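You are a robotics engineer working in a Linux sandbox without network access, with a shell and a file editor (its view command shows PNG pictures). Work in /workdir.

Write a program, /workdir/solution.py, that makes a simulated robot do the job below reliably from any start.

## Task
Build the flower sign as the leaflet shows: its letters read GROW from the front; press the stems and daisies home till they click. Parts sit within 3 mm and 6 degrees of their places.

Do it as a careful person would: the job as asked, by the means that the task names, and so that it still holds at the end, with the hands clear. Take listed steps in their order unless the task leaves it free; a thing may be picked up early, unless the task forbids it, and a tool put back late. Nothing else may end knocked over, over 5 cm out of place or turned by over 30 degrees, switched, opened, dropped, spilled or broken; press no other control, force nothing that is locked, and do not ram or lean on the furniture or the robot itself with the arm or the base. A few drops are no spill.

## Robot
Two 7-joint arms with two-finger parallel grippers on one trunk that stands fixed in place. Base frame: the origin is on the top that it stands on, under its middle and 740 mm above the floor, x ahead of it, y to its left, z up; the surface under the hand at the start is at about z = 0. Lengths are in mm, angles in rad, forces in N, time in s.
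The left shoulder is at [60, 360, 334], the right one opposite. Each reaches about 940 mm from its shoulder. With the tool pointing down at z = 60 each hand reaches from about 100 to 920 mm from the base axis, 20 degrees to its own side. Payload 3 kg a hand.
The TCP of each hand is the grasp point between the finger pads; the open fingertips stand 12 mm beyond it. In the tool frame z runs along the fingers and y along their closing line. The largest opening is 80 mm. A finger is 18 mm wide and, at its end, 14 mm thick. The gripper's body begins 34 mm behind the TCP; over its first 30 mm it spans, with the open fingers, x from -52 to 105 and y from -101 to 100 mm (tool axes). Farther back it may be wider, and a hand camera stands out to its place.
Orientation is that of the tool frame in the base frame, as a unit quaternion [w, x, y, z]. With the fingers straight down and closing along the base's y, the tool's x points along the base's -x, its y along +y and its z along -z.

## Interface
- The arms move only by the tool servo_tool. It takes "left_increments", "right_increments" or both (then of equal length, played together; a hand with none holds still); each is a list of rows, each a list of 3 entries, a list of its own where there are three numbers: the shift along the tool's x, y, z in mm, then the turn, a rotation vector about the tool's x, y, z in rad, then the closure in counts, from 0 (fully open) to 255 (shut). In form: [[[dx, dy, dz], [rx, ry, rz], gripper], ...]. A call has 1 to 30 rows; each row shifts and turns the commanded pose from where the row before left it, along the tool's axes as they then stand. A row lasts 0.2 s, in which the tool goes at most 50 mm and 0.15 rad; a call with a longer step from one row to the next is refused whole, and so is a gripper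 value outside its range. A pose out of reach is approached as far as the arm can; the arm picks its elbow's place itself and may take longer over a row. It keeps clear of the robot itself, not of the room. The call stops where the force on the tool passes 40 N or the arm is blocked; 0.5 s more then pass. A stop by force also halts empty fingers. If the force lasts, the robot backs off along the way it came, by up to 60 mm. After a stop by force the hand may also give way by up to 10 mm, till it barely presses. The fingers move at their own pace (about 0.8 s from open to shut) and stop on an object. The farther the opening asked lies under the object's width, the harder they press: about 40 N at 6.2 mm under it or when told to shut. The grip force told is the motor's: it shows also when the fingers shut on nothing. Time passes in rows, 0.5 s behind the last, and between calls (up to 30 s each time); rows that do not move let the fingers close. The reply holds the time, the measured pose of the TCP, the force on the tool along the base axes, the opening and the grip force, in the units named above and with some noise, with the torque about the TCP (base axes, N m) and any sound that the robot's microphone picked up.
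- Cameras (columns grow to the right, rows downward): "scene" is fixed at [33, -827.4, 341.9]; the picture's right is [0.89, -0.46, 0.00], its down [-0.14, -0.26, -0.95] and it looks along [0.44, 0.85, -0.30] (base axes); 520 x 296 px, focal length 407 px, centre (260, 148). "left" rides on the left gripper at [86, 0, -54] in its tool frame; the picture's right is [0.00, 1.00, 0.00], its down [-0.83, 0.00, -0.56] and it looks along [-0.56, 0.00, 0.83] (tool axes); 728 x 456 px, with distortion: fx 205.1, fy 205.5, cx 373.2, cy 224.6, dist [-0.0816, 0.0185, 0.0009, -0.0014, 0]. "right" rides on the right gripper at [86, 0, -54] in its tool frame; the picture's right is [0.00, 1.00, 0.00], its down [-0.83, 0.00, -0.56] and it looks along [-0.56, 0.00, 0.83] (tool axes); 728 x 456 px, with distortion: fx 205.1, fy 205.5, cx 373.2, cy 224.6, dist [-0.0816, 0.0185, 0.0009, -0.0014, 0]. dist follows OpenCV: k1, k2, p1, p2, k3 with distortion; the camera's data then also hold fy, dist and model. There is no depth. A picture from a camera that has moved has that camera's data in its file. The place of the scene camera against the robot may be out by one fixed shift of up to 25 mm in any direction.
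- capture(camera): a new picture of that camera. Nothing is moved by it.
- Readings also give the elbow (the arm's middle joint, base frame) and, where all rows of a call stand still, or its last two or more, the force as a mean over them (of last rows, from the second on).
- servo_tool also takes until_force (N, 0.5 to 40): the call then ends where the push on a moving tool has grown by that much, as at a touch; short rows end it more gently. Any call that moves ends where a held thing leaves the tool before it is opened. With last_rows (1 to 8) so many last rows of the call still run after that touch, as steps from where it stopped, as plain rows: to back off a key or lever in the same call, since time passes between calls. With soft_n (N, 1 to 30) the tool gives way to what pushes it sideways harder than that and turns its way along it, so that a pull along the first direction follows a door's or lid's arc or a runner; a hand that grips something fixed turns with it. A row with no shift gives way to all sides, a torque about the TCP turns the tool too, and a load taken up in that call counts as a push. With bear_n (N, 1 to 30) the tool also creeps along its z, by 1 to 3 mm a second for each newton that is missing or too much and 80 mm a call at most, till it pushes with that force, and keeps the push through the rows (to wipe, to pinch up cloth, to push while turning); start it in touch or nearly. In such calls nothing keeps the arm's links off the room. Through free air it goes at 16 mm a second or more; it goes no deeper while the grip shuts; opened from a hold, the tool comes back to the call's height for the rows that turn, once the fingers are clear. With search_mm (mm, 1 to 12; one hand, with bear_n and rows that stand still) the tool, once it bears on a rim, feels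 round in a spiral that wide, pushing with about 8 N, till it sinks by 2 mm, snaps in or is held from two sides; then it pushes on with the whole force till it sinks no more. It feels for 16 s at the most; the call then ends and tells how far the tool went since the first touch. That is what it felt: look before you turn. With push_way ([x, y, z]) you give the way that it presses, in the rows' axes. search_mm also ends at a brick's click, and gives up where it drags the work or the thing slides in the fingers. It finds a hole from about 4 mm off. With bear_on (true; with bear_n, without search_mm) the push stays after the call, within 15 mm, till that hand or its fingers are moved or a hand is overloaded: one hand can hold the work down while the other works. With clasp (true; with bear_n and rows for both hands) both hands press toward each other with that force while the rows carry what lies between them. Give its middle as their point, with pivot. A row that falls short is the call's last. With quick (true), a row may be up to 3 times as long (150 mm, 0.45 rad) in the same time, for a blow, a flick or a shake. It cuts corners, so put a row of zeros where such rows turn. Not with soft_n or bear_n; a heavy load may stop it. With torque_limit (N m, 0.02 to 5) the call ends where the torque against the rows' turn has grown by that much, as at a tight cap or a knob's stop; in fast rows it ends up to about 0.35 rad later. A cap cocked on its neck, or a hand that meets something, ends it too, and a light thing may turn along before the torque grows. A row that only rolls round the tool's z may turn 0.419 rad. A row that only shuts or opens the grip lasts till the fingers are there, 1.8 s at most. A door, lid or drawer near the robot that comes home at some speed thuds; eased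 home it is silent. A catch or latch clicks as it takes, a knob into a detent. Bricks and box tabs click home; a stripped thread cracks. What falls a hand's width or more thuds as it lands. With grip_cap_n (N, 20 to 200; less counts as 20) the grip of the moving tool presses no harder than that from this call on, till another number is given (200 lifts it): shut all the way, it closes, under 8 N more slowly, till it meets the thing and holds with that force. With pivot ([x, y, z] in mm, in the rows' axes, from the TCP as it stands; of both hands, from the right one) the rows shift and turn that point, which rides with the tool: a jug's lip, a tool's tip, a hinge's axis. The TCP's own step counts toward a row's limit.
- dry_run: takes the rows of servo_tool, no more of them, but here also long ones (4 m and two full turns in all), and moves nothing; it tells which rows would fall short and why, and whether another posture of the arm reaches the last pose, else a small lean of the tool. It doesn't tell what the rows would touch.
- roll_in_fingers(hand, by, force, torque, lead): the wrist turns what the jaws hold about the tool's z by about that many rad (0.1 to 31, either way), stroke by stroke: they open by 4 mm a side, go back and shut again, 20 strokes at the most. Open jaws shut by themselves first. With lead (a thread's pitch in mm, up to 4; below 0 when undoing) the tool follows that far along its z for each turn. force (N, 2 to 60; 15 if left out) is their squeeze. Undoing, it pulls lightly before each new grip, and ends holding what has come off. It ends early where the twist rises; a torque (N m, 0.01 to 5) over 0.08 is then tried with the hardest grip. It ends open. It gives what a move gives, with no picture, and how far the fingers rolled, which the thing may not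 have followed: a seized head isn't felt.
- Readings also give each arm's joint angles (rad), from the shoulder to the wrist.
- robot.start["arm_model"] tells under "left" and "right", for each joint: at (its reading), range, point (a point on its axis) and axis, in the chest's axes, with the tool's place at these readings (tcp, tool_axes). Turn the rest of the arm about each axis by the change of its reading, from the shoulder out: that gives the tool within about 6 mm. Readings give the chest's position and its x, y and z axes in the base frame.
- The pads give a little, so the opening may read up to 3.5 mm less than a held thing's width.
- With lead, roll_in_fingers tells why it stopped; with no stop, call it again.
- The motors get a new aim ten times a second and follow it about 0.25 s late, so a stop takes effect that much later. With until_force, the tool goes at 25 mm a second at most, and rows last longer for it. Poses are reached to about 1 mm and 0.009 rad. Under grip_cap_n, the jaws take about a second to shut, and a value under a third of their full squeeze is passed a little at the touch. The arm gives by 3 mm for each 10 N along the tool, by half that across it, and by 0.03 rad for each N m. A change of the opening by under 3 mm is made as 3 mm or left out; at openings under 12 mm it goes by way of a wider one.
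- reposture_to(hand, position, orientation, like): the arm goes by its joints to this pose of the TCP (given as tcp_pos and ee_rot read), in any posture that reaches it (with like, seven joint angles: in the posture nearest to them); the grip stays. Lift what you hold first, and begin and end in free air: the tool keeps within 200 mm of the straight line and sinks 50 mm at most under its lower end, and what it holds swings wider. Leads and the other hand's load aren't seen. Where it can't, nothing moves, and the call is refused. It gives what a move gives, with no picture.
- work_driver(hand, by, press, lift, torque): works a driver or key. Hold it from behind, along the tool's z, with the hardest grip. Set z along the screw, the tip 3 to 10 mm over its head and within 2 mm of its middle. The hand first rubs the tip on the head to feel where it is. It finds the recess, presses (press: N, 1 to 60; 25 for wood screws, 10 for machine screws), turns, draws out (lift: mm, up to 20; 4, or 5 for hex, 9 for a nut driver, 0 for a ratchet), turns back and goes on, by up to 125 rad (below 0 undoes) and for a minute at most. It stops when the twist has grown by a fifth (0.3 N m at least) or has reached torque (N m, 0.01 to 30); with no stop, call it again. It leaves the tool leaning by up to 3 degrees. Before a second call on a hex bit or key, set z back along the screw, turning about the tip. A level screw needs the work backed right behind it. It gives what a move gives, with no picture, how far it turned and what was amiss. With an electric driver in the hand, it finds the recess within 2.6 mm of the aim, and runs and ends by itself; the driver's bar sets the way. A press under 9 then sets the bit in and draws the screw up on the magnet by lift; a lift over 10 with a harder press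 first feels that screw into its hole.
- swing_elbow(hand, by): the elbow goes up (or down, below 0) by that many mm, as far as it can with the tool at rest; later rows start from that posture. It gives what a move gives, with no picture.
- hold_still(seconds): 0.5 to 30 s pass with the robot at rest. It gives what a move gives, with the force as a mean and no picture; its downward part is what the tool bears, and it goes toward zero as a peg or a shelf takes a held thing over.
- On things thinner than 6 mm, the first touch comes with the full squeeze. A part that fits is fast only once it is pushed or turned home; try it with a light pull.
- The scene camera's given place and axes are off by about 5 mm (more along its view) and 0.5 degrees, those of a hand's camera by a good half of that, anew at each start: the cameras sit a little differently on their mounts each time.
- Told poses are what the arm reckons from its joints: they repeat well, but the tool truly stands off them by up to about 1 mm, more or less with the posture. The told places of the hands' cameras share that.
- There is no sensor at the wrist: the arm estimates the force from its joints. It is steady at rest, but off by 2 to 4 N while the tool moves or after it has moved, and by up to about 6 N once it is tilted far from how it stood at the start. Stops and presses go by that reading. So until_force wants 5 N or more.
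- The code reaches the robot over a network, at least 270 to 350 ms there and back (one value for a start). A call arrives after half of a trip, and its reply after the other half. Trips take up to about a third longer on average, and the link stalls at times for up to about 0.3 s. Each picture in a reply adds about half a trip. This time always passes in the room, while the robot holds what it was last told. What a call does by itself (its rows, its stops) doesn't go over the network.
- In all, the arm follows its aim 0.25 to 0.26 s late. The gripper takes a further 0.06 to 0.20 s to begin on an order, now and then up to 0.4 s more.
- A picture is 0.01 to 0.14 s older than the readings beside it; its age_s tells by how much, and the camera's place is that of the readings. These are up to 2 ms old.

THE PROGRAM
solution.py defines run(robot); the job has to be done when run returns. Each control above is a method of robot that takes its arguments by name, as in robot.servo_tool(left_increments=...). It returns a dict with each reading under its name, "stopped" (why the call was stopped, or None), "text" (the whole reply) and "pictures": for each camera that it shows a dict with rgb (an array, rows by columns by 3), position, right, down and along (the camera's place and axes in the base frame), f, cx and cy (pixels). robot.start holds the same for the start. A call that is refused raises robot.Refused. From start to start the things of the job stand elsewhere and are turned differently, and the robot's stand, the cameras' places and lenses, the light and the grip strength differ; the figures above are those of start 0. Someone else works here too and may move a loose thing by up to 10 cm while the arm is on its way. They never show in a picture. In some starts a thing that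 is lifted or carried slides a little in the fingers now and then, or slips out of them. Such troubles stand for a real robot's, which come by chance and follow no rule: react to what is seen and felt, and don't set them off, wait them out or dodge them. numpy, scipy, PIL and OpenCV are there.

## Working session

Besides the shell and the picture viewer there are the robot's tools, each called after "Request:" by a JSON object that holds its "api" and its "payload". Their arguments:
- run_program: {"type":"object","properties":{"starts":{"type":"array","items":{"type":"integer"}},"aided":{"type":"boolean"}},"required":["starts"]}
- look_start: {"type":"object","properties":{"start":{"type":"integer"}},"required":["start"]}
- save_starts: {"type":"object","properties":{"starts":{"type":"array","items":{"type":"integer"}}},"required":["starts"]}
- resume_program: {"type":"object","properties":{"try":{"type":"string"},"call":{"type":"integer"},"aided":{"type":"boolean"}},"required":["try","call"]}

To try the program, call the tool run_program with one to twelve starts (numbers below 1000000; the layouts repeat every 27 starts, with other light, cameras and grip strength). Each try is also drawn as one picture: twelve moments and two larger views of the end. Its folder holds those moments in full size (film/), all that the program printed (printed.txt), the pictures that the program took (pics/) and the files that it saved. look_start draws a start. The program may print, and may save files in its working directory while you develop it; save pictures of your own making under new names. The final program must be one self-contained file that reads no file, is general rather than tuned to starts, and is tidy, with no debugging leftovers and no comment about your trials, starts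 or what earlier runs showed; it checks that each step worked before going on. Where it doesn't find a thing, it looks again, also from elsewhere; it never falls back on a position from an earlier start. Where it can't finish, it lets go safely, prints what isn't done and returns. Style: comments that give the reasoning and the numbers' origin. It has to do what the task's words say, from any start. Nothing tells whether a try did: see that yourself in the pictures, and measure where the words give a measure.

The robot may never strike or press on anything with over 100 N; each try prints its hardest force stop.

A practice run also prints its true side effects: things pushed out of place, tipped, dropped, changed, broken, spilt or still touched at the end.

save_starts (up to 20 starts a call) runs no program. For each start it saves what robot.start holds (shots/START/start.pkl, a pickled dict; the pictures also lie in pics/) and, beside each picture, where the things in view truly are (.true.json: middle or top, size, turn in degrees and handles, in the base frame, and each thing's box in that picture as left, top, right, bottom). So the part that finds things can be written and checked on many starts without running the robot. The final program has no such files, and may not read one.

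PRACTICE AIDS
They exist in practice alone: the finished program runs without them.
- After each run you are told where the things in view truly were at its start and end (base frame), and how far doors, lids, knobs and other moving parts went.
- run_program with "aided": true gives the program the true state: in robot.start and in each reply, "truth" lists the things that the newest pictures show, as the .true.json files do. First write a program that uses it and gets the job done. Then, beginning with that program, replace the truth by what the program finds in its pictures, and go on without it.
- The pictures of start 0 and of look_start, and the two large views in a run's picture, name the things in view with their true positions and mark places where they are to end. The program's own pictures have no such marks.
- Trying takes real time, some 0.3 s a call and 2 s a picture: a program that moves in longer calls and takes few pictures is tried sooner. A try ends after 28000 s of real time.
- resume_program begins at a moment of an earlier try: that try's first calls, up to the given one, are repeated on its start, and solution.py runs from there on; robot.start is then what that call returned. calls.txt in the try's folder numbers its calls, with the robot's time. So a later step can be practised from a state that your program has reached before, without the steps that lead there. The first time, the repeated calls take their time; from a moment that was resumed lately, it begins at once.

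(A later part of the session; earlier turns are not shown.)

```bash
cd /workdir && cat src/80_job.py src/85_build.py
```

```text
# --------------------------------------------------------------------------------------------
# Getting about and looking round.
# --------------------------------------------------------------------------------------------

# Where a camera looks straight down from, with y on its arm's side. The first set covers all
# that the arms reach; the second shows what stood behind something in the first.
SURVEYS = [((140, 680, 480), (380, 450, 500), (380, 100, 500)), ((330, 720, 460), (540, 280, 460), (250, 30, 460))]
LOOKING_DOWN = turn(np.pi * unit(X + Y))


class Scout:
    def __init__(self, robot):
        self.robot, self.kit = robot, Kit()
        self.arms = {side: Arm(robot, side) for side in SIDES}
        self.sight = Sight(self.kit, list(self.arms.values()))
        self.planner = Planner(self.kit, self.arms, self.sight)

    def look(self, arm):
        """A picture, after a rest that lets the arm catch up with its aim."""
        arm.read(self.robot.hold_still(seconds=0.5))
        return View(self.robot.capture(camera=arm.side)["pictures"][arm.side], arm, self.sight.arms)

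    def travel(self, arm, posture):
        arm.back_out()
        for _ in range(4):
            kept_to_plan = all(arm.reposture(stop) for stop in self.planner.stops(arm, posture))
            distance, angle = apart(arm.pose, tool_pose(arm.side, posture))
            if kept_to_plan or distance < 5 and angle < 0.05:
                return
        raise Trouble(f"the {arm.side} arm does not keep to its way")

    def go_to(self, arm, station):
        """Raises the other arm if it is at all in the way, and goes to the station's hover pose."""
        other, point = self.arms[OTHER[arm.side]], station.work[:3, 3]
        postures = np.array([station.posture, follow(arm.side, [station.posture], station.work[None])[0][0]])
        slack, best = (self.planner.room(arm.side, clear_of=where).arm_slack(postures, arm.boxes()) for where in (None, point))
        clear = raised(other.side, point)
        with self.shunning(arm, station):
            if np.abs(other.posture - clear)[1:].max() > 0.3 or np.any(slack < best - 1):
                try:
                    self.travel(other, clear)
                except Trouble:  # this arm may itself be in the way of that
                    self.travel(arm, READY)
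                    self.travel(other, clear)
            self.travel(arm, station.posture)

    @contextlib.contextmanager
    def shunning(self, arm, station):
        """If what is done within goes wrong, other stations are preferred from then on."""
        try:
            yield
        except Trouble:
            self.planner.shunned[arm.side].append(station)
            raise

    def look_from(self, arm, station):
        self.go_to(arm, station)
        if arm.part is None:
            arm.grip(80)
        return self.look(arm)

    def survey(self, eyes):
        views = []
        for arm, (x, y, z) in itertools.product(self.arms.values(), eyes):
            foot = FOOT[arm.side][:3, 3]
            eye = np.array([x, y * np.sign(foot[1]), z])
            outward = np.arctan2(eye[1] - foot[1], eye[0] - foot[0])  # the fingers then hide the far side only
            asides = np.array([0, -0.3, 0.3])
            tools = np.array([on_table(*eye[:2], outward + aside, z) for aside in asides]) @ LOOKING_DOWN @ inv(arm.mount)
            station = best_station(self.planner.room(arm.side, clear_of=eye), tools, tools, np.abs(asides), arm.boxes(), NO_LOAD, arm.posture)
            if station and arm.part is None:
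                views.append(self.look_from(arm, station))
        return views

    def views_of(self, thing, point, distance, best_way):
        """Pictures of a point, each from a new side and about along or against the best way."""
        taken = []

        def dislike(ways):
            return 3 * (1 - np.abs(ways @ best_way)) + sum(np.interp(ways @ way, (0.6, 1), (0, 4)) for way in taken)

        for _ in range(4):
            option = self.planner.viewpoint(thing, point, distance, dislike)
            if option:
                view = self.look_from(self.arms[option.side], option.station)
                taken.append(view.pose[:3, 2])
                yield view

    def get_overview(self):
        """Finds where the cameras sit and where everything stands."""
        for arm in self.arms.values():
            arm.move(shift(z=420 - arm.pose[2, 3]) @ arm.pose)
        views = []
        for eyes in SURVEYS:
            if any(thing.pose is None for thing in self.kit.things):
                views += self.survey(eyes)
                if self.kit.plinth.pose is not None or self.sight.calibrate(views):
                    self.sight.find_lost(views)
        if self.kit.plinth.pose is None:
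            raise Trouble("the plinth was not found")
        self.planner.unseen, self.planner.bare_table = [], self.sight.bare_table(views)

    def find_again(self, needed):
        """Looks for needed things that were lost: round their last place, and then all over."""
        def take_in(views):
            self.sight.lose_moved(views)
            self.sight.find_lost(views)

        for thing in needed:
            if thing.pose is None and thing.last_pose is not None:
                take_in(list(itertools.islice(self.views_of(thing, thing.middle(), 330, Z), 2)))
        for eyes in SURVEYS:
            if any(thing.pose is None for thing in needed):
                take_in(self.survey(eyes))
        for thing in needed:
            if thing.pose is None:
                raise Trouble(f"the {thing.name} was not found")

    def inspect(self, part):
        """A closer look, to tell which way a G or an R faces or how a tipped part lies."""
        views = []
        for view in self.views_of(part, part.middle(), 220, part.pose[:3, 1] if part.kind == "letter" else np.zeros(3)):
            views.append(view)
            if part.is_upright():
                second, best = sorted((self.sight.fit(part, part.pose @ twin, views, RESTING, NEAR_REACHES) for twin in part.twins),
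                                      key=lambda found: found.match)
                if best.match > max(CLEARLY_FOUND, 1.25 * second.match):
                    break
            else:
                best = best_of(self.sight.fit(part, part.pose @ twin, views, ANYHOW, NEAR_REACHES) for twin in part.twins)
                if len(views) > 1:
                    best = kept_unless_beaten(best, self.sight.find(part, views, part.middle(), 45))
                    break
        if not views or best.match < FOUND:
            part.lose()
            raise Trouble(f"the {part.name} does not show at its place")
        part.pose, part.inspected = best.pose, True

    def review(self, parts, views):
        """Makes sure that the parts sit in their places, by the given pictures or else by new ones."""
        plinth = self.kit.plinth
        doubted = [part for part in parts if not (views and self.sight.shows_seated(part, views))]
        if doubted:
            middle = np.mean([apply(plinth.pose @ part.seat, part.shape.middle) for part in doubted], axis=0)
            for view in self.views_of(doubted[0], middle, 260, plinth.pose[:3, 1]):
                self.sight.confirm(plinth, view)
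                views = views + [view]
                doubted = [part for part in doubted if not self.sight.shows_seated(part, [view])]
                if not doubted:
                    break
        # What was felt to go home is taken again only if it is plainly elsewhere, or plainly not there.
        for part in doubted:
            at_seat = self.sight.fit_at_seat(part, views)
            found = best_of([at_seat, self.sight.find(part, views, middle, 300)])
            if found.match > CLEARLY_FOUND and not self.sight.is_seated(part, found.pose):
                part.fitted, part.pose, part.inspected = False, found.pose, False
                raise Trouble(f"the {part.name} shows out of its place")
            if at_seat.length > 150 and at_seat.match < 0.6 * FOUND:
                part.fitted = False
                part.lose()
                raise Trouble(f"the {part.name} does not show in its place")
        return doubted


# --------------------------------------------------------------------------------------------
# The job.
# --------------------------------------------------------------------------------------------

# How each kind of part sinks under a light touch: how far off its place it still goes in, how deep
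# it then goes, and how much farther a chamfer reaches. A pot has to get past the stem's tip; a daisy
# stops at its catch.
Funnel = namedtuple("Funnel", "play depth chamfer")
FUNNELS = {"letter": Funnel(0.6, 5.0, 1.8), "stem": Funnel(0.55, 5.0, 0.5),
           "pot": Funnel(1.2, TIP_LENGTH + 3, 0.0), "daisy": Funnel(1.6, 1.7, 0.0)}
# Where the way in may truly lie from the aim, along the pads and across them, and how high its rim may be.
# The camera looks along the pads, so the aim is less than half as good that way.
PLACES = np.array(list(itertools.product(np.linspace(-5, 5, 41), np.linspace(-2.5, 2.5, 21))))
RIMS = np.linspace(-3, 6, 37)
FIRST_CHANCES = np.outer((1 + norm(PLACES / [1.9, 0.85]) ** 2) ** -2.5, (1 + (RIMS / 1.1) ** 2) ** -2)


class Builder(Scout):
    def __init__(self, robot):
        super().__init__(robot)
        self.queue = []  # the order in which the parts of the present step are fitted
        self.misses = 0  # how often the part now held has failed to go in
        self.unconfirmed = []  # parts that were felt to go home but did not show there

    def come_over(self, arm, part, grasp, station):
        """Goes to the hover pose of a station, with empty fingers opened for the grasp."""
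        opening = self.planner.opening(arm.side, part, grasp, station)
        if arm.part is None and opening < arm.opening:
            arm.back_out()
            arm.grip(opening)
        self.go_to(arm, station)
        if arm.part is None:
            arm.grip(opening)
        arm.way_out = opening, arm.pose

    def descend(self, arm, part, work, height):
        """Goes down from the hover pose to that height over the work, if the whole way is free."""
        opening, hover = arm.way_out
        over = shift(z=hover[2, 3] - work[2, 3]) @ work
        if self.planner.gap_on_way_down(arm.side, part, work, hover, opening) < 0:
            raise Trouble(f"the hand has too little room with the {part.name}")
        if not arm.can_move(over, work):
            raise Trouble(f"the {arm.side} arm does not get down there with the {part.name}")
        arm.glide(over, shift(z=height) @ work)

    def take_up(self, part, take):
        arm, grasp, station = self.arms[take.side], take.grasp, take.station

        def aim():
            self.sight.confirm(part, self.look(arm))
            return nearest(part.levelled(part.pose) @ part.spins @ grasp.pose, station.work)

        self.come_over(arm, part, grasp, station)
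        with self.shunning(arm, station):
            self.descend(arm, part, aim(), 25)
            arm.glide(aim())
            work = aim()
            if apart(arm.pose, work)[0] > 1.5:
                arm.glide(work)
            arm.grip(0)
            # The pads give, so the opening reads up to 3.5 mm less than the width.
            if not -5 < arm.opening - grasp.width < 2.5:
                part.lose()
                raise Trouble(f"the fingers closed to {arm.opening:.0f} mm on the {part.name}, not to {grasp.width:.0f}")
        # The pads centre and square the part; along them it stays as it was seen.
        arm.hold = arm.gripped = twisted(twist_of(inv(arm.pose) @ work) * [1, 0, 1, 0, 1, 0]) @ inv(grasp.pose)
        arm.part, self.misses = part, 0
        arm.back_out()

    def push_out(self, part, push):
        """Slides a part over the table with shut fingers. It may turn or roll, so it is then looked for anew."""
        arm, way = self.arms[push.side], push.spot.pose[:3, 3] - part.pose[:3, 3]
        self.come_over(arm, part, SHUT, push.station)
        with self.shunning(arm, push.station):
            self.sight.confirm(part, self.look(arm))
            self.descend(arm, part, push.station.work, 0)
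            part.pose = push.spot.pose
            part.lose()
            arm.move(shift(*way) @ arm.pose, step=5, until_force=8)
            arm.move(shift(*-4 * unit(way)) @ arm.pose)
        arm.way_out = 0, shift(z=push.station.hover[2, 3] - arm.pose[2, 3] + 40) @ arm.pose
        arm.back_out()

    def aim_for(self, arm, spot, station):
        """The tool pose that has the held part at the spot, by one picture that shows them both."""
        part, view, place = arm.part, self.look(arm), spot.pose
        self.sight.measure_hold(arm, view)
        if spot.base is not None:
            # A view that grazes the base's top misleads, and one from as high as a stem's tip tells
            # less than all that is known already.
            grazing = view.pose[2, 3] < PLINTH_TOP + 45
            if not grazing:
                self.sight.confirm(spot.base, view)
            place = (spot.base.pose if grazing or part.stem else self.sight.from_here(spot.base, view)) @ spot.pose
            place = on_table(*place[:2, 3], heading(place), place[2, 3])
        return nearest(place @ part.spins @ inv(arm.hold), station.work)

    def feel_in(self, arm, spot, station):
        """Dips the part where the way in is likeliest till it goes in. Returns the aim for its seat.

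        Camera and arm are each good to about as much as the fit has play, so it may take some
        tries, and the depth of each tells more of where to go. A part that is pushed hard on the
        rim, or rubbed over it, turns in the fingers; so each dip is slow and light, and the part
        is lifted clear between two of them.
        """
        play, depth, chamfer = FUNNELS[arm.part.kind]
        catches = 1 / (1 + (norm(PLACES[:, None] - PLACES) / play) ** 6)
        chances, untried = FIRST_CHANCES / FIRST_CHANCES.sum(), np.ones(len(PLACES))
        for count in range(32):
            if count % 8 == 0:
                work = self.aim_for(arm, spot, station)
            axes = np.array([unit(np.cross(Z, work[:3, 1])), unit(work[:3, 1] * [1, 1, 0])])
            rim, by_place = spot.entry + chances.sum(axis=0) @ RIMS, chances.sum(axis=1)
            # A dip that left it in doubt is not repeated till dips beside it have shown where the rim is.
            best = np.argmax(catches @ (by_place if np.max(catches @ by_place) > 0.7 else by_place * untried))
            arm.glide(shift(*PLACES[best] @ axes + (rim + 3.5) * Z) @ work)
            arm.move(shift(z=-depth - 6) @ arm.pose, step=0.7, until_force=6)
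            reached = apply(arm.pose, arm.hold[:3, 3]) - apply(work, arm.hold[:3, 3])
            off = norm(PLACES - axes @ reached) - play
            sinks = np.where(off < 0, depth, np.maximum(chamfer - off, 0))
            misfits = reached[2] - (spot.entry + RIMS - sinks[:, None])
            chances = chances * (0.02 + (1 + (misfits / 0.5) ** 2) ** -1.5)
            chances, untried = chances / chances.sum(), untried * np.where(off < 0, 0.1, 1)
            if reached[2] < rim - max(3, depth - 1.5) or chances[off < 0].sum() > 0.7:
                return work
            arm.move(shift(z=max(rim - reached[2], 0) + 4.5) @ arm.pose, step=4)
        raise Trouble(f"the {arm.part.name} did not go in")

    def push_home(self, arm, work, clicks):
        """Pushes the part straight down, harder only if it must. Push fits take up to 30 N."""
        for force in (22, 34) if clicks else (10, 20):
            # The arm gives 3 mm for each 10 N, so the aim lies that much under the seat.
            way = arm.pose[2, 3] - work[2, 3] + 0.3 * force + 1
            arm.move(shift(z=-way) @ arm.pose, step=1.5 if way < 30 else 3, until_force=force)
            if arm.clicked if clicks else arm.pose[2, 3] - work[2, 3] < 2:
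                return
        if clicks or arm.pose[2, 3] - work[2, 3] > 3.5:
            raise Trouble(f"the {arm.part.name} did not " + ("click" if clicks else "go all the way down"))

    def put_down(self, arm, spot):
        part, grasp = arm.part, grasp_of(arm)
        self.misses += 1
        station = self.planner.station(arm.side, part, pose_of(spot), grasp)
        if station is None:
            raise Trouble(f"the {arm.side} arm cannot put the {part.name} down as it holds it")
        self.come_over(arm, part, grasp, station)
        with self.shunning(arm, station):
            self.descend(arm, part, self.aim_for(arm, spot, station), spot.entry + 10)
            arm.clicked = False
            if spot.base is None:
                arm.move(shift(z=-5) @ self.aim_for(arm, spot, station), step=2, until_force=7)
            else:
                self.push_home(arm, self.feel_in(arm, spot, station), spot.is_seat and part.clicks)
            if spot.is_seat and not part.clicks:  # a part that turns in the fingers lets the hand sink too
                self.sight.measure_hold(arm, self.look(arm))
                if not self.sight.is_seated(part, arm.pose @ arm.hold, within=5):
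                    raise Trouble(f"the {part.name} sits askew")
        arm.give_up_part()
        part.pose, part.fitted = nearest(pose_of(spot) @ part.spins, part.pose), spot.is_seat
        arm.back_out()
        if spot.is_seat:
            self.review([part], [self.look(arm)])
        elif not part.is_upright():
            part.lose()  # it may have rolled or tipped

    def advance(self, steps):
        """Does the next piece of work that these steps need. Returns whether they are all done."""
        holder = next((arm for arm in self.arms.values() if arm.part is not None), None)
        if holder:
            self.find_again([self.kit.plinth])
            self.put_down(holder, self.planner.new_spot(holder, toward_seat=self.misses < 2))
            return False
        self.find_again([self.kit.plinth])
        pending = next(filter(None, ([part for part in step if not part.fitted] for step in steps)), None)
        if pending is None:
            capped = [daisy.stem for daisy in self.kit.daisies if daisy.fitted]  # mostly hidden, and proved by the daisy
            self.unconfirmed = self.review([part for part in sum(steps, []) if part not in capped], [])
            return True
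        self.find_again([thing for thing in self.kit.things if thing.last_pose is not None and thing.pose is None] + pending)
        for part in pending:
            if not part.clicks and self.sight.is_seated(part, part.pose):
                part.fitted = True
                return False
            if not part.inspected and (part.name in ("G", "R") or not part.is_upright()):
                self.inspect(part)
        self.queue = [part for part in self.queue if not part.fitted] or self.planner.order(pending)
        take = self.planner.take(self.queue[0])
        if take is None:
            raise Trouble(f"no way was found to take the {self.queue[0].name}")
        if take.grasp is SHUT:
            self.push_out(self.queue[0], take)
        else:
            self.take_up(self.queue[0], take)
            self.put_down(self.arms[take.side], take.spot)
        return False

    def build(self):
        self.get_overview()
        for count, step in enumerate(self.kit.steps, 1):
            for _ in range(2 * len(step) + 16):
                try:
                    if self.advance(self.kit.steps[:count]):
                        break
                except (Trouble, self.robot.Refused) as trouble:
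                    print("Setback:", trouble)
                    self.queue = []
            else:
                raise Trouble("there were too many setbacks")

    def clear_away(self):
        """Sets down what is still held, and raises both arms clear of everything."""
        for arm in self.arms.values():
            with contextlib.suppress(Trouble, self.robot.Refused):
                if arm.part is not None:
                    self.put_down(arm, self.planner.new_spot(arm, toward_seat=False))
            with contextlib.suppress(Trouble, self.robot.Refused):
                if arm.part is not None:  # no proper spot: straight down till it rests on something
                    arm.way_out = openings_for(grasp_of(arm))[0], arm.pose
                    arm.move(shift(z=-arm.pose[2, 3]) @ arm.pose, step=20, until_force=7)
                    arm.give_up_part()
            arm.back_out()
        for arm in self.arms.values():
            with contextlib.suppress(Trouble, self.robot.Refused):
                self.travel(arm, raised(arm.side, FOOT[arm.side][:3, 3] + X))


def run(robot):
    builder = Builder(robot)
    try:
        builder.build()
    except (Trouble, robot.Refused) as trouble:
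        print("Giving up:", trouble)
    builder.clear_away()
    missing = [part.name for part in builder.kit.parts if not part.fitted]
    print("Not in place: " + ", ".join(missing) if missing else "The sign is built.")
    if builder.unconfirmed:
        print("Felt to go home, but not seen there:", ", ".join(part.name for part in builder.unconfirmed))
```

```bash
cd /workdir; cat o1.txt o2.txt | cut -c1-240; cat dev.py; ps aux | grep t_plan | head -3
```

```text
8 R lw-15 3.5 | O l30@ 2.2 | G l24 5.7 | W l0 0.9 | l r30 1.5 | s r30 1.1 | pl r45 3.1 | ps r45 1.8 | w r30 2.5 | p r15 1.7 49s 
0 G r0 0.6 | R r0 0.3 | W l0 1.2 | O r0 0.8 | l r15 1.0 | s l0 0.3 | pl r45 2.6 | ps l45 2.1 | w r0 1.5 | p l0 1.1 19s 
1 W l30@ 2.5 | O l45 1.9 | R l0 2.9 | G l0 1.2 | s r0 1.0 | l l0 0.3 | ps l45 1.9 | pl r45 2.1 | p l52 3.4 | w l0 1.3 20s 
2 G l24 1.6 | R r0 0.8 | O l0 1.0 | W l0 0.4 | l r15 0.9 | s l0 0.3 | pl r45 2.8 | ps r45 2.0 | w r0 1.0 | p l0 0.8 14s 
# ---- development hooks ----
import pickle, time, json, os, traceback
np.set_printoptions(precision=2,suppress=True,linewidth=220)
_LOG=open('log.txt','w'); _T0=time.time()
def log(*a): _print(*a,file=_LOG,flush=True)
_print=print
def print(*a): _print(*a); log('PRINT',*a)
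class Spy:
    def __init__(s,r): s._r=r; s.start=r.start; s.Refused=r.Refused; s.n=0; s.clock=0; s.truth=r.start.get('truth'); s.npic=0; s.last=None
    def __getattr__(s,name):
        f=getattr(s._r,name)
        def g(**kw):
            s.n+=1
            short={k:(len(v) if 'increments' in k else v) for k,v in kw.items() if k not in('position','orientation','like','push_way')}
            try: d=f(**kw)
            except s.Refused as e:
                log('  #%d'%s.n,name,short,'REFUSED',str(e)[:300],'like',np.array(kw.get('like',[]))); raise
            s.clock=d.get('clock',s.clock)
            if 'truth' in d: s.truth=d['truth']
            side=kw.get('hand') or ('left' if 'left_increments' in kw else 'right')
            if name=='capture': s.last=d['pictures'][kw['camera']]; return d
            if name=='hold_still' and not d.get('heard'): return d
            extra={k:(v[:250] if isinstance(v,str) else v) for k,v in d.items() if not k.startswith(('left_','right_','chest','text','truth','pictures','clock','head','stopped in','stops so')) and 'joints allow' not in k and v is not None}
            if name=='dry_run': log('  #%d'%s.n,'dry',side[0],extra or 'ok'); return d
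            q=np.array(d[side+'_joint angles'])
            log('  #%d %.1f'%(s.n,s.clock),name[:5],short,np.array(d[side+'_tcp_pos']),'F',np.array(d[side+'_contact_force']),'w',d[side+'_grip_width'],d[side+'_grasp_force'],'q',q,('dq %.2f'%np.abs(q-kw['like']).max() if 'like' in kw else ''),extra or '')
            return d
        return g
NAMES={'G':'gee letter','R':'ar letter','O':'oh letter','W':'double-u letter','plinth':'sign plinth'}
def tname(p): return NAMES.get(p.name) or {'pot':'little pot','daisy':'daisy head'}.get(getattr(p,'kind',''),p.name)
def centre(p): return np.array([0,0,14.]) if 'flower holder' in p.name else np.array([0,0,133.]) if p.name=='leaflet' else np.array([0,0,9.25]) if 'daisy' in p.name else p.solids[0,:3,3]
B=None
def err(p,pose):
    if pose is None or not B.robot.truth: return ''
    c=apply(pose,centre(p)); L=[t for t in B.robot.truth if t['name']==tname(p)]
    if not L: return 'no truth'
    t=min(L,key=lambda t:norm(t['centre']-c)); dy=(np.degrees(heading(pose))-t['yaw']+180)%360-180
    return 'err %s tilt %.1f/%s'%(np.round(c-t['centre'],1),np.degrees(np.arccos(min(1,pose[2,2]))),t['tilt'])+(' dyaw %.1f'%dy if getattr(p,'kind','letter')=='letter' else '')
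def wrap(cls,name,after=None,before=None):
    old=getattr(cls,name)
    def new(self,*a,**k):
        if before: before(self,*a,**k)
        t=time.process_time(); r=old(self,*a,**k)
        if after: after(self,r,time.process_time()-t,*a,**k)
        return r
    setattr(cls,name,new)
def _look(b,v,t,arm):
    R=b.robot; n=R.npic; R.npic+=1
    st=dict(side=arm.side,pic=R.last,truth=R.truth,arms={s:dict(pose=a.pose,posture=a.posture,opening=a.opening,part=a.part and a.part.name,hold=a.hold,gripped=a.gripped,mount=a.mount,camera_error=a.camera_error,cast=a.cast) for s,a in b.arms.items()},
            poses={t.name:t.pose for t in b.kit.things},fitted=[p.name for p in b.kit.parts if p.fitted])
    pickle.dump(st,open('view%03d.pkl'%n,'wb')); log('  #%d view%03d'%(R.n,n),arm.side)
wrap(Scout,'look',_look)
wrap(Sight,'refit',lambda s,r,t,th,views:log('   refit',th.name,'m %.2f n %d'%(r.match,r.length),'moved',np.round(apply(r.pose,th.shape.middle)-th.middle(),1),err(th,r.pose)))
wrap(Sight,'find',lambda s,r,t,th,*a:log('   find',th.name,'m %.2f n %d %.1fs'%(r.match,r.length,t),r.pose is not None and r.pose[:3,3].round(),err(th,r.pose)))
wrap(Sight,'from_here',lambda s,r,t,th,v:log('   here',th.name,'m %.2f'%_FITS[-1],np.round(twist_of(inv(th.pose)@r)*[1,1,1,57,57,57],2)))
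wrap(Sight,'fit_at_seat',lambda s,r,t,p,v:log('   seat',p.name,'m %.2f n %d'%(r.match,r.length),np.round(twist_of(inv(s.kit.plinth.pose@p.seat)@r.pose)*[1,1,1,57,57,57],1),s.is_seated(p,r.pose)))
_H=[None]; _FITS=[]; _fit=fit
def fit(*a,**k):
    r=_fit(*a,**k); _FITS.append(r.match); return r
def _mh0(s,arm,v): _H[0]=arm.gripped; _FITS.clear()
def _mh(s,r,t,arm,v):
    d=twist_of(arm.hold@inv(_H[0]))*[1,1,1,57,57,57]; log('   hold',arm.part.name,r,'m',np.round(_FITS[:6],2),'foot moved',np.round(arm.hold[:3,3]-_H[0][:3,3],1),'pitch %.1f'%d[4],err(arm.part,arm.pose@arm.hold))
wrap(Sight,'measure_hold',_mh,_mh0)
wrap(Scout,'inspect',lambda s,r,t,p:log('   inspected',p.name,np.round(_FITS[:12],2),err(p,p.pose)),lambda s,p:(log('INSPECT',p.name),_FITS.clear()))
wrap(Scout,'review',lambda s,r,t,*a:r and log('DOUBTED',[p.name for p in r]),lambda s,ps,v:log('REVIEW',[p.name for p in ps] if len(ps)<2 else len(ps)))
wrap(Scout,'get_overview',lambda s,r,t:log('OVERVIEW %.0fs'%t,'missing',[p.name for p in s.kit.things if p.pose is None],'bare',len(s.planner.bare_table),'cam',[np.round(twist_of(a.camera_error)*[1,1,1,57,57,57],1) for a in s.arms.values()]))
wrap(Planner,'stops',lambda s,r,t,a,p:t>2 and log('   way %d stops %.0fs'%(len(r),t)))
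wrap(Planner,'opening',lambda s,r,t,side,p,g,st:log('   station %.1f opening +%.0f'%(st.cost,r-g.width),st.posture))
wrap(Planner,'take',lambda s,r,t,p:t>15 and log('   take',p.name,'%.0fs'%t,r and desc(r)))
wrap(Planner,'order',lambda s,r,t,ps:log('ORDER',[p.name for p in r],'%.0fs'%t))
def desc(t): return '%s push %.1f'%(t.side[0],t.cost) if t.grasp is SHUT else '%s%s%.0f%s cost %.1f'%(t.side[0],'w' if t.grasp.width>50 else '',np.degrees(np.arcsin(t.grasp.pose[2,0])),'@' if abs(t.grasp.pose[0,3])>9 else '',t.cost)
wrap(Builder,'take_up',None,lambda s,p,t:log('=== TAKE',p.name,desc(t),'' if t.spot.is_seat else 'RELAY','real %.0f'%(time.time()-_T0)))
wrap(Builder,'push_out',lambda s,r,t,p,k:log('=== PUSHED'),lambda s,p,t:log('=== PUSH',p.name,desc(t),'from',p.middle().round(),'by',(t.spot.pose[:3,3]-p.pose[:3,3]).round()))
wrap(Builder,'put_down',lambda s,r,t,a,spot:log('=== DONE'),lambda s,a,spot:log('=== PUT',a.part.name,'seat' if spot.is_seat else ('spot',spot.base and spot.base.name,spot.pose[:3,3])))
_W=[None]
wrap(Builder,'aim_for',lambda s,r,t,*a:_W.__setitem__(0,r))
_move=Arm.move
def _mv(self,*poses,**k):
    r=_move(self,*poses,**k)
    if k.get('until_force')==6:
        d=apply(self.pose,self.hold[:3,3])-apply(_W[0],self.hold[:3,3]); y=self.pose[:3,1]*[1,1,0]; x=np.cross(y,-Z)
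        log('DIP',self.part.name,'x %.2f y %.2f z %.1f'%(d@x,d@y,d[2]),'of',self.part.entry,'stop' if r['stopped'] else 'free',r.get('heard') or '')
    if k.get('until_force') in (10,20,22,34): log('PRESS',k['until_force'],'z %.1f'%(self.pose[2,3]-_W[0][2,3]),r.get('heard') or '')
    return r
Arm.move=_mv
_init=Builder.__init__
def _bi(self,robot):
    global B
    B=self; _init(self,robot)
Builder.__init__=_bi
_run=run
def run(robot):
    robot=Spy(robot); pickle.dump(robot.start,open('start.pkl','wb'))
    try: _run(robot)
    except Exception: log(traceback.format_exc()); raise
    log('END real %.0f cpu %.0f clock %.0f calls %d pics %d'%(time.time()-_T0,time.process_time(),robot.clock,robot.n,robot.npic))
agent    12510  0.0  0.0   4320  2608 ?        S    15:52   0:00 grep t_plan
```

```bash
cd /workdir && cp -r src src_bak7 && awk 'length>120 {print FILENAME":"FNR": "$0}' src/*.py; cat ed.py
```

```text
src/30_room.py:89:     return tools[:, None] @ np.concatenate([CORES, hand[len(CORES):]]), np.pad(SWELL, (0, len(hand) - len(SWELL)))[:, None]
src/30_room.py:137:         own = [gaps_between(balls[:, LINK <= 2], wrist), drum_gaps(*np.moveaxis(wrist[..., :3], 2, 0)) - wrist[..., 3] + 5,
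src/30_room.py:139:                gaps_between(moving, self.balls), ball_gaps(moving, self.solids) - 5, box_gaps(tools[:, None] @ hand, self.solids) - 8]
src/30_room.py:141:         slacks = [gaps - SELF_GAP for gaps in own] + [drum_slack(tools, hand), 2 * (ball_gaps(moving, self.things) - ARM_GAP)]
src/35_shapes.py:12: BLURS_INTO = {"leaf": {"green": 1.0, "yellow": 0.6}, "amber": {"yellow": 1.0, "wood": 0.6}, "clay": {"dark": 0.4, "pink": 0.3},
src/40_kit.py:167:     grasps = grasps_at((0, 0, 25), 35.0, (-30, -15, 0, 15, 30)) + grasps_at((0, 0, 24), 35.0, (38, 45, 52, 60, 68, 76), short=6)
src/40_kit.py:170:     part = Part(name, "pot", boxes((-17, 17, -17, 17, 0, POT_HEIGHT)), shape, shift(on.seat[0, 3], 0, PLINTH_TOP), grasps,
src/40_kit.py:175:     part.odd_grasps = grasps_lying((0, 0, 23), 35.0, 12) + grasps_at((0, 0, 21), 35.0, (135, 155, 180, -160, -148), 1.5, short=13)
src/40_kit.py:181:     grasps += grasps_at((0, 0, 17), 46.0, (-30, 53), 0.4, short=4)  # with the pads' ends, for right beside an arm's foot
src/40_kit.py:184:     shape = Shape(lathe([(6.3, 0), (6.3, 11)], "leaf", sides=12), lathe([(6.1, 16.6), (4.9, 17.8), (2.4, 18.6)], "amber", sides=16),
src/40_kit.py:194:         part.odd_grasps += grasps_at((0, 0, 3), 12.6, [lean], 1.5, short=12 + (10 * abs(np.sin(np.radians(lean))) - 6) / -np.cos(np.radians(lean)))
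src/40_kit.py:219:     return Thing("flower holder", boxes(*spans), Shape(*[block(*span, "wood") for span in spans], *holes, angular=True), spins(2))
src/50_reach.py:28:         near = (norm(works[:, :3, 3] - station.work[:3, 3]) < 15) & (norm(turn_vector(inv(station.work) @ works)) < 0.18)
src/65_view.py:22:     values = cv2.remap(image, flat, None, cv2.INTER_LINEAR, borderMode=cv2.BORDER_REPLICATE) if flat.size else np.zeros(0)
src/65_view.py:57:         self.balls = np.concatenate([limb_balls(a.side, link_frames(a.side, a.posture))[0, LINK <= (5 if a is arm else 7)]
src/65_view.py:93:             chances[..., COLOUR_NUMBER[name]] += sum(share * chances[..., COLOUR_NUMBER[like]] for like, share in likes.items())
src/65_view.py:108:         return distort(np.clip(local[..., :2] / np.maximum(local[..., 2:], 1e-3), -5, 5), self.distortion) * self.focal + self.centre
src/65_view.py:119:         return np.minimum(box_ranges(eye, rays, np.concatenate([self.solids, *solids])), ball_ranges(eye, rays, self.balls))
src/70_fit.py:111:         agreement = np.concatenate([plain / (1 + ((miss - rate @ twist) / 1.2) ** 4) for rate, (miss, plain) in zip(rates, edges)])
src/70_fit.py:124:     return Lines(view, points, along @ [[0, -1], [1, 0]], np.full(len(points), COLOUR_NUMBER["dark"]), np.full(len(points), -1))
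src/70_fit.py:137:             targets = [(lines_of(thing.shape, thing.pose, view, kit.solids(but=[thing])), thing.pose) for thing in things]
src/70_fit.py:150:         twists, spread = (values.reshape(-1, 6) for values in solve_twists(equations, spreads, offsets, 0.3 + reach / 6))
src/72_search.py:24:             probes = (poses[:, :3, :3] @ self.random.choice(self.probes, len(rows))[..., None])[..., 0] + poses[:, :3, 3]
src/72_search.py:40:             total += np.sum(weights * sample(evidence, pixels) * view.frames(pixels) * (far < sample(ranges, pixels) + 3), axis=1)
src/72_search.py:67:         for keep, step in ((4 * count, 0.2), (4 * count, 0.12), (2 * count, 0.08), (2 * count, 0.05), (count, 0.03), (count, 0.02)):
src/75_sight.py:47:         """The shapes that tell a thing, each with what may hide it. Where little shows of the plinth, its parts help."""
src/75_sight.py:59:                 found = found._replace(match=found.match * min(1, found.length / ENOUGH_LINE) * (0.88 if spreads is ANYHOW else 1))
src/75_sight.py:96:                     best = best_of([best, best_from(search.jostled([best.pose] * (6 // len(thing.twins)), freedom, step), spreads)])
src/75_sight.py:116:         hints = {kit.letter_holder: (kit.letters, 75), kit.flower_holder: (kit.stems, 75), kit.letters[3]: (kit.letters, 150)}
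src/75_sight.py:127:                 if isinstance(thing, Part) and thing.last_pose is not None:  # it may not have moved, or have slipped home
src/75_sight.py:136:             return kept_unless_beaten(*(self.fit(thing, thing.pose, views, spreads, NEAR_REACHES) for spreads in (UNMOVED, NUDGED)))
src/75_sight.py:157:                 if found.length > ENOUGH_LINE and (found.match < 0.8 * FOUND or moved_by > 4 + 0.06 * thing.shape.radius):
src/75_sight.py:175:         gains = ((heights > slides) & (heights < slides + stem.length - TIP_LENGTH)) @ (green * shown * norm(np.gradient(pixels, axis=0)))
src/75_sight.py:193:             return best_of(fit(part.shape, start, [view], self.solids(part), spreads + slack, NEAR_REACHES, frame, held=True)
src/75_sight.py:198:             slid = best_of([slid] + [fit_from(SLID, slide, pitch) for slide in (0, 8) for pitch in np.linspace(-1, 1, 10)])
src/75_sight.py:208:         right, *turned = (self.fit(part, self.kit.plinth.pose @ part.seat @ twin, views, spreads, (6, 3, 2)) for twin in part.twins)
src/75_sight.py:209:         return best_of([right] + [found for found in turned if part.kind != "letter" or found.match > 1.15 * right.match])
src/75_sight.py:229:             bare |= np.all(view.frames(pixels) & (sample(view.colour_maps[COLOUR_NUMBER["table"]], pixels) > 40), axis=1)
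src/78_plan.py:69:             costs = dislike(ways) + 4.0 * (box_ranges(point, -ways, solids) < distance) + 6.0 * (self.arms[OTHER[side]].part is not None)
src/78_plan.py:112:         hidden = sum(box_ranges(pose[:3, 3] + (part.entry + 1) * Z, unit(eyes + way * works[:, :3, 1]), room.things) < 120
src/78_plan.py:114:         costs = np.interp(gap, (WORK_GAP, 4, 10), (0.9, 0.4, 0)) + 0.8 * lean + (0.6 if part.kind == "stem" else 0.1) * hidden
src/78_plan.py:115:         return best_station(room, works, hovers, costs, hand, load, self.arms[side].posture if came_from is None else came_from)
src/78_plan.py:123:         gaps = np.array([self.gap_on_way_down(side, part, station.work, station.hover, opening) for opening in openings_for(grasp)])
src/78_plan.py:130:         return sorted((Option(station.cost + grasp.cost, side, grasp, station) for side, grasp, station in found if station),
src/78_plan.py:141:                 station = self.station(option.side, part, pose_of(spot), option.grasp, option.station and option.station.posture)
src/78_plan.py:155:         for spot, openness in zip(spots, self.openness(part, [pose_of(spot)[:3, 3] for spot in spots]) if spots else []):
src/78_plan.py:157:             gap = box_gaps((pose @ part.solids)[None], np.concatenate([FEET, FIXED[1:], *self.sight.solids(part, spot.base)]))[0]
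src/78_plan.py:169:         return [Spot(None, place @ shift(*-apply(pose, part.shape.middle)[:2]) @ pose, 0.0) for place in chosen for pose in poses]
src/78_plan.py:176:             slots += [(kit.plinth, other.seat) for other in kit.letters if {part.name, other.name} == {"G", "O"}]  # same tenon
src/78_plan.py:179:             slots = [Spot(kit.flower_holder, shift(x, 40, HOLDER_PLATE), 20.0) for x in (-40, 40) if part.kind == "stem"]
src/78_plan.py:208:         places = {side: self.table_spots(part, [side], spins(1), 2) for side in SIDES if any(take.side == side for take in takes)}
src/78_plan.py:232:         hands = np.concatenate([spins(24) @ shift(z=12.2 * np.cos(lean) + 9.6 * abs(np.sin(lean))) @ turn(lean * Y) @ DOWN
src/78_plan.py:234:         for tip, side in itertools.product(tips, sorted(SIDES, key=lambda side: abs(norm(part.middle() - FOOT[side][:3, 3]) - 460))):
src/78_plan.py:238:                 works = works[(room.hand_gap(shift(*step) @ works, hand) > WORK_GAP) & (drum_slack(shift(*step) @ works, hand) > 3)]
src/78_plan.py:251:             gaps = box_gaps(np.array([shift(*step) @ part.pose @ part.solids for step in np.linspace(0 * way, way, 16)]), others)
src/78_plan.py:295:         found = next(filter(None, (search(start, limit) for limit in (EASY, 4.3, 5.5, 7, 10, 100) for start in starts)), None)
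src/78_plan.py:301:             raise Trouble("no way was found to bring the " + " and the ".join(part.name for part in parts) + " into place")
src/78_plan.py:309:         found = found or next(filter(None, (self.best_to(spot, part, held) for spot in self.spots(part, [arm.side]))), None)
src/80_job.py:36:         slack, best = (self.planner.room(arm.side, clear_of=where).arm_slack(postures, arm.boxes()) for where in (None, point))
src/80_job.py:69:             tools = np.array([on_table(*eye[:2], outward + aside, z) for aside in asides]) @ LOOKING_DOWN @ inv(arm.mount)
src/80_job.py:70:             station = best_station(self.planner.room(arm.side, clear_of=eye), tools, tools, np.abs(asides), arm.boxes(), NO_LOAD, arm.posture)
src/80_job.py:125:                 second, best = sorted((self.sight.fit(part, part.pose @ twin, views, RESTING, NEAR_REACHES) for twin in part.twins),
src/80_job.py:130:                 best = best_of(self.sight.fit(part, part.pose @ twin, views, ANYHOW, NEAR_REACHES) for twin in part.twins)
src/85_build.py:64:                 raise Trouble(f"the fingers closed to {arm.opening:.0f} mm on the {part.name}, not to {grasp.width:.0f}")
src/85_build.py:176:             capped = [daisy.stem for daisy in self.kit.daisies if daisy.fitted]  # mostly hidden, and proved by the daisy
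src/85_build.py:179:         self.find_again([thing for thing in self.kit.things if thing.last_pose is not None and thing.pose is None] + pending)
def sub(f,a,b,n=1):
    s=open('/workdir/src/'+f).read(); assert s.count(a)>=1,(f,a); assert n==0 or s.count(a)==n,(f,a,s.count(a)); open('/workdir/src/'+f,'w').write(s.replace(a,b))
```

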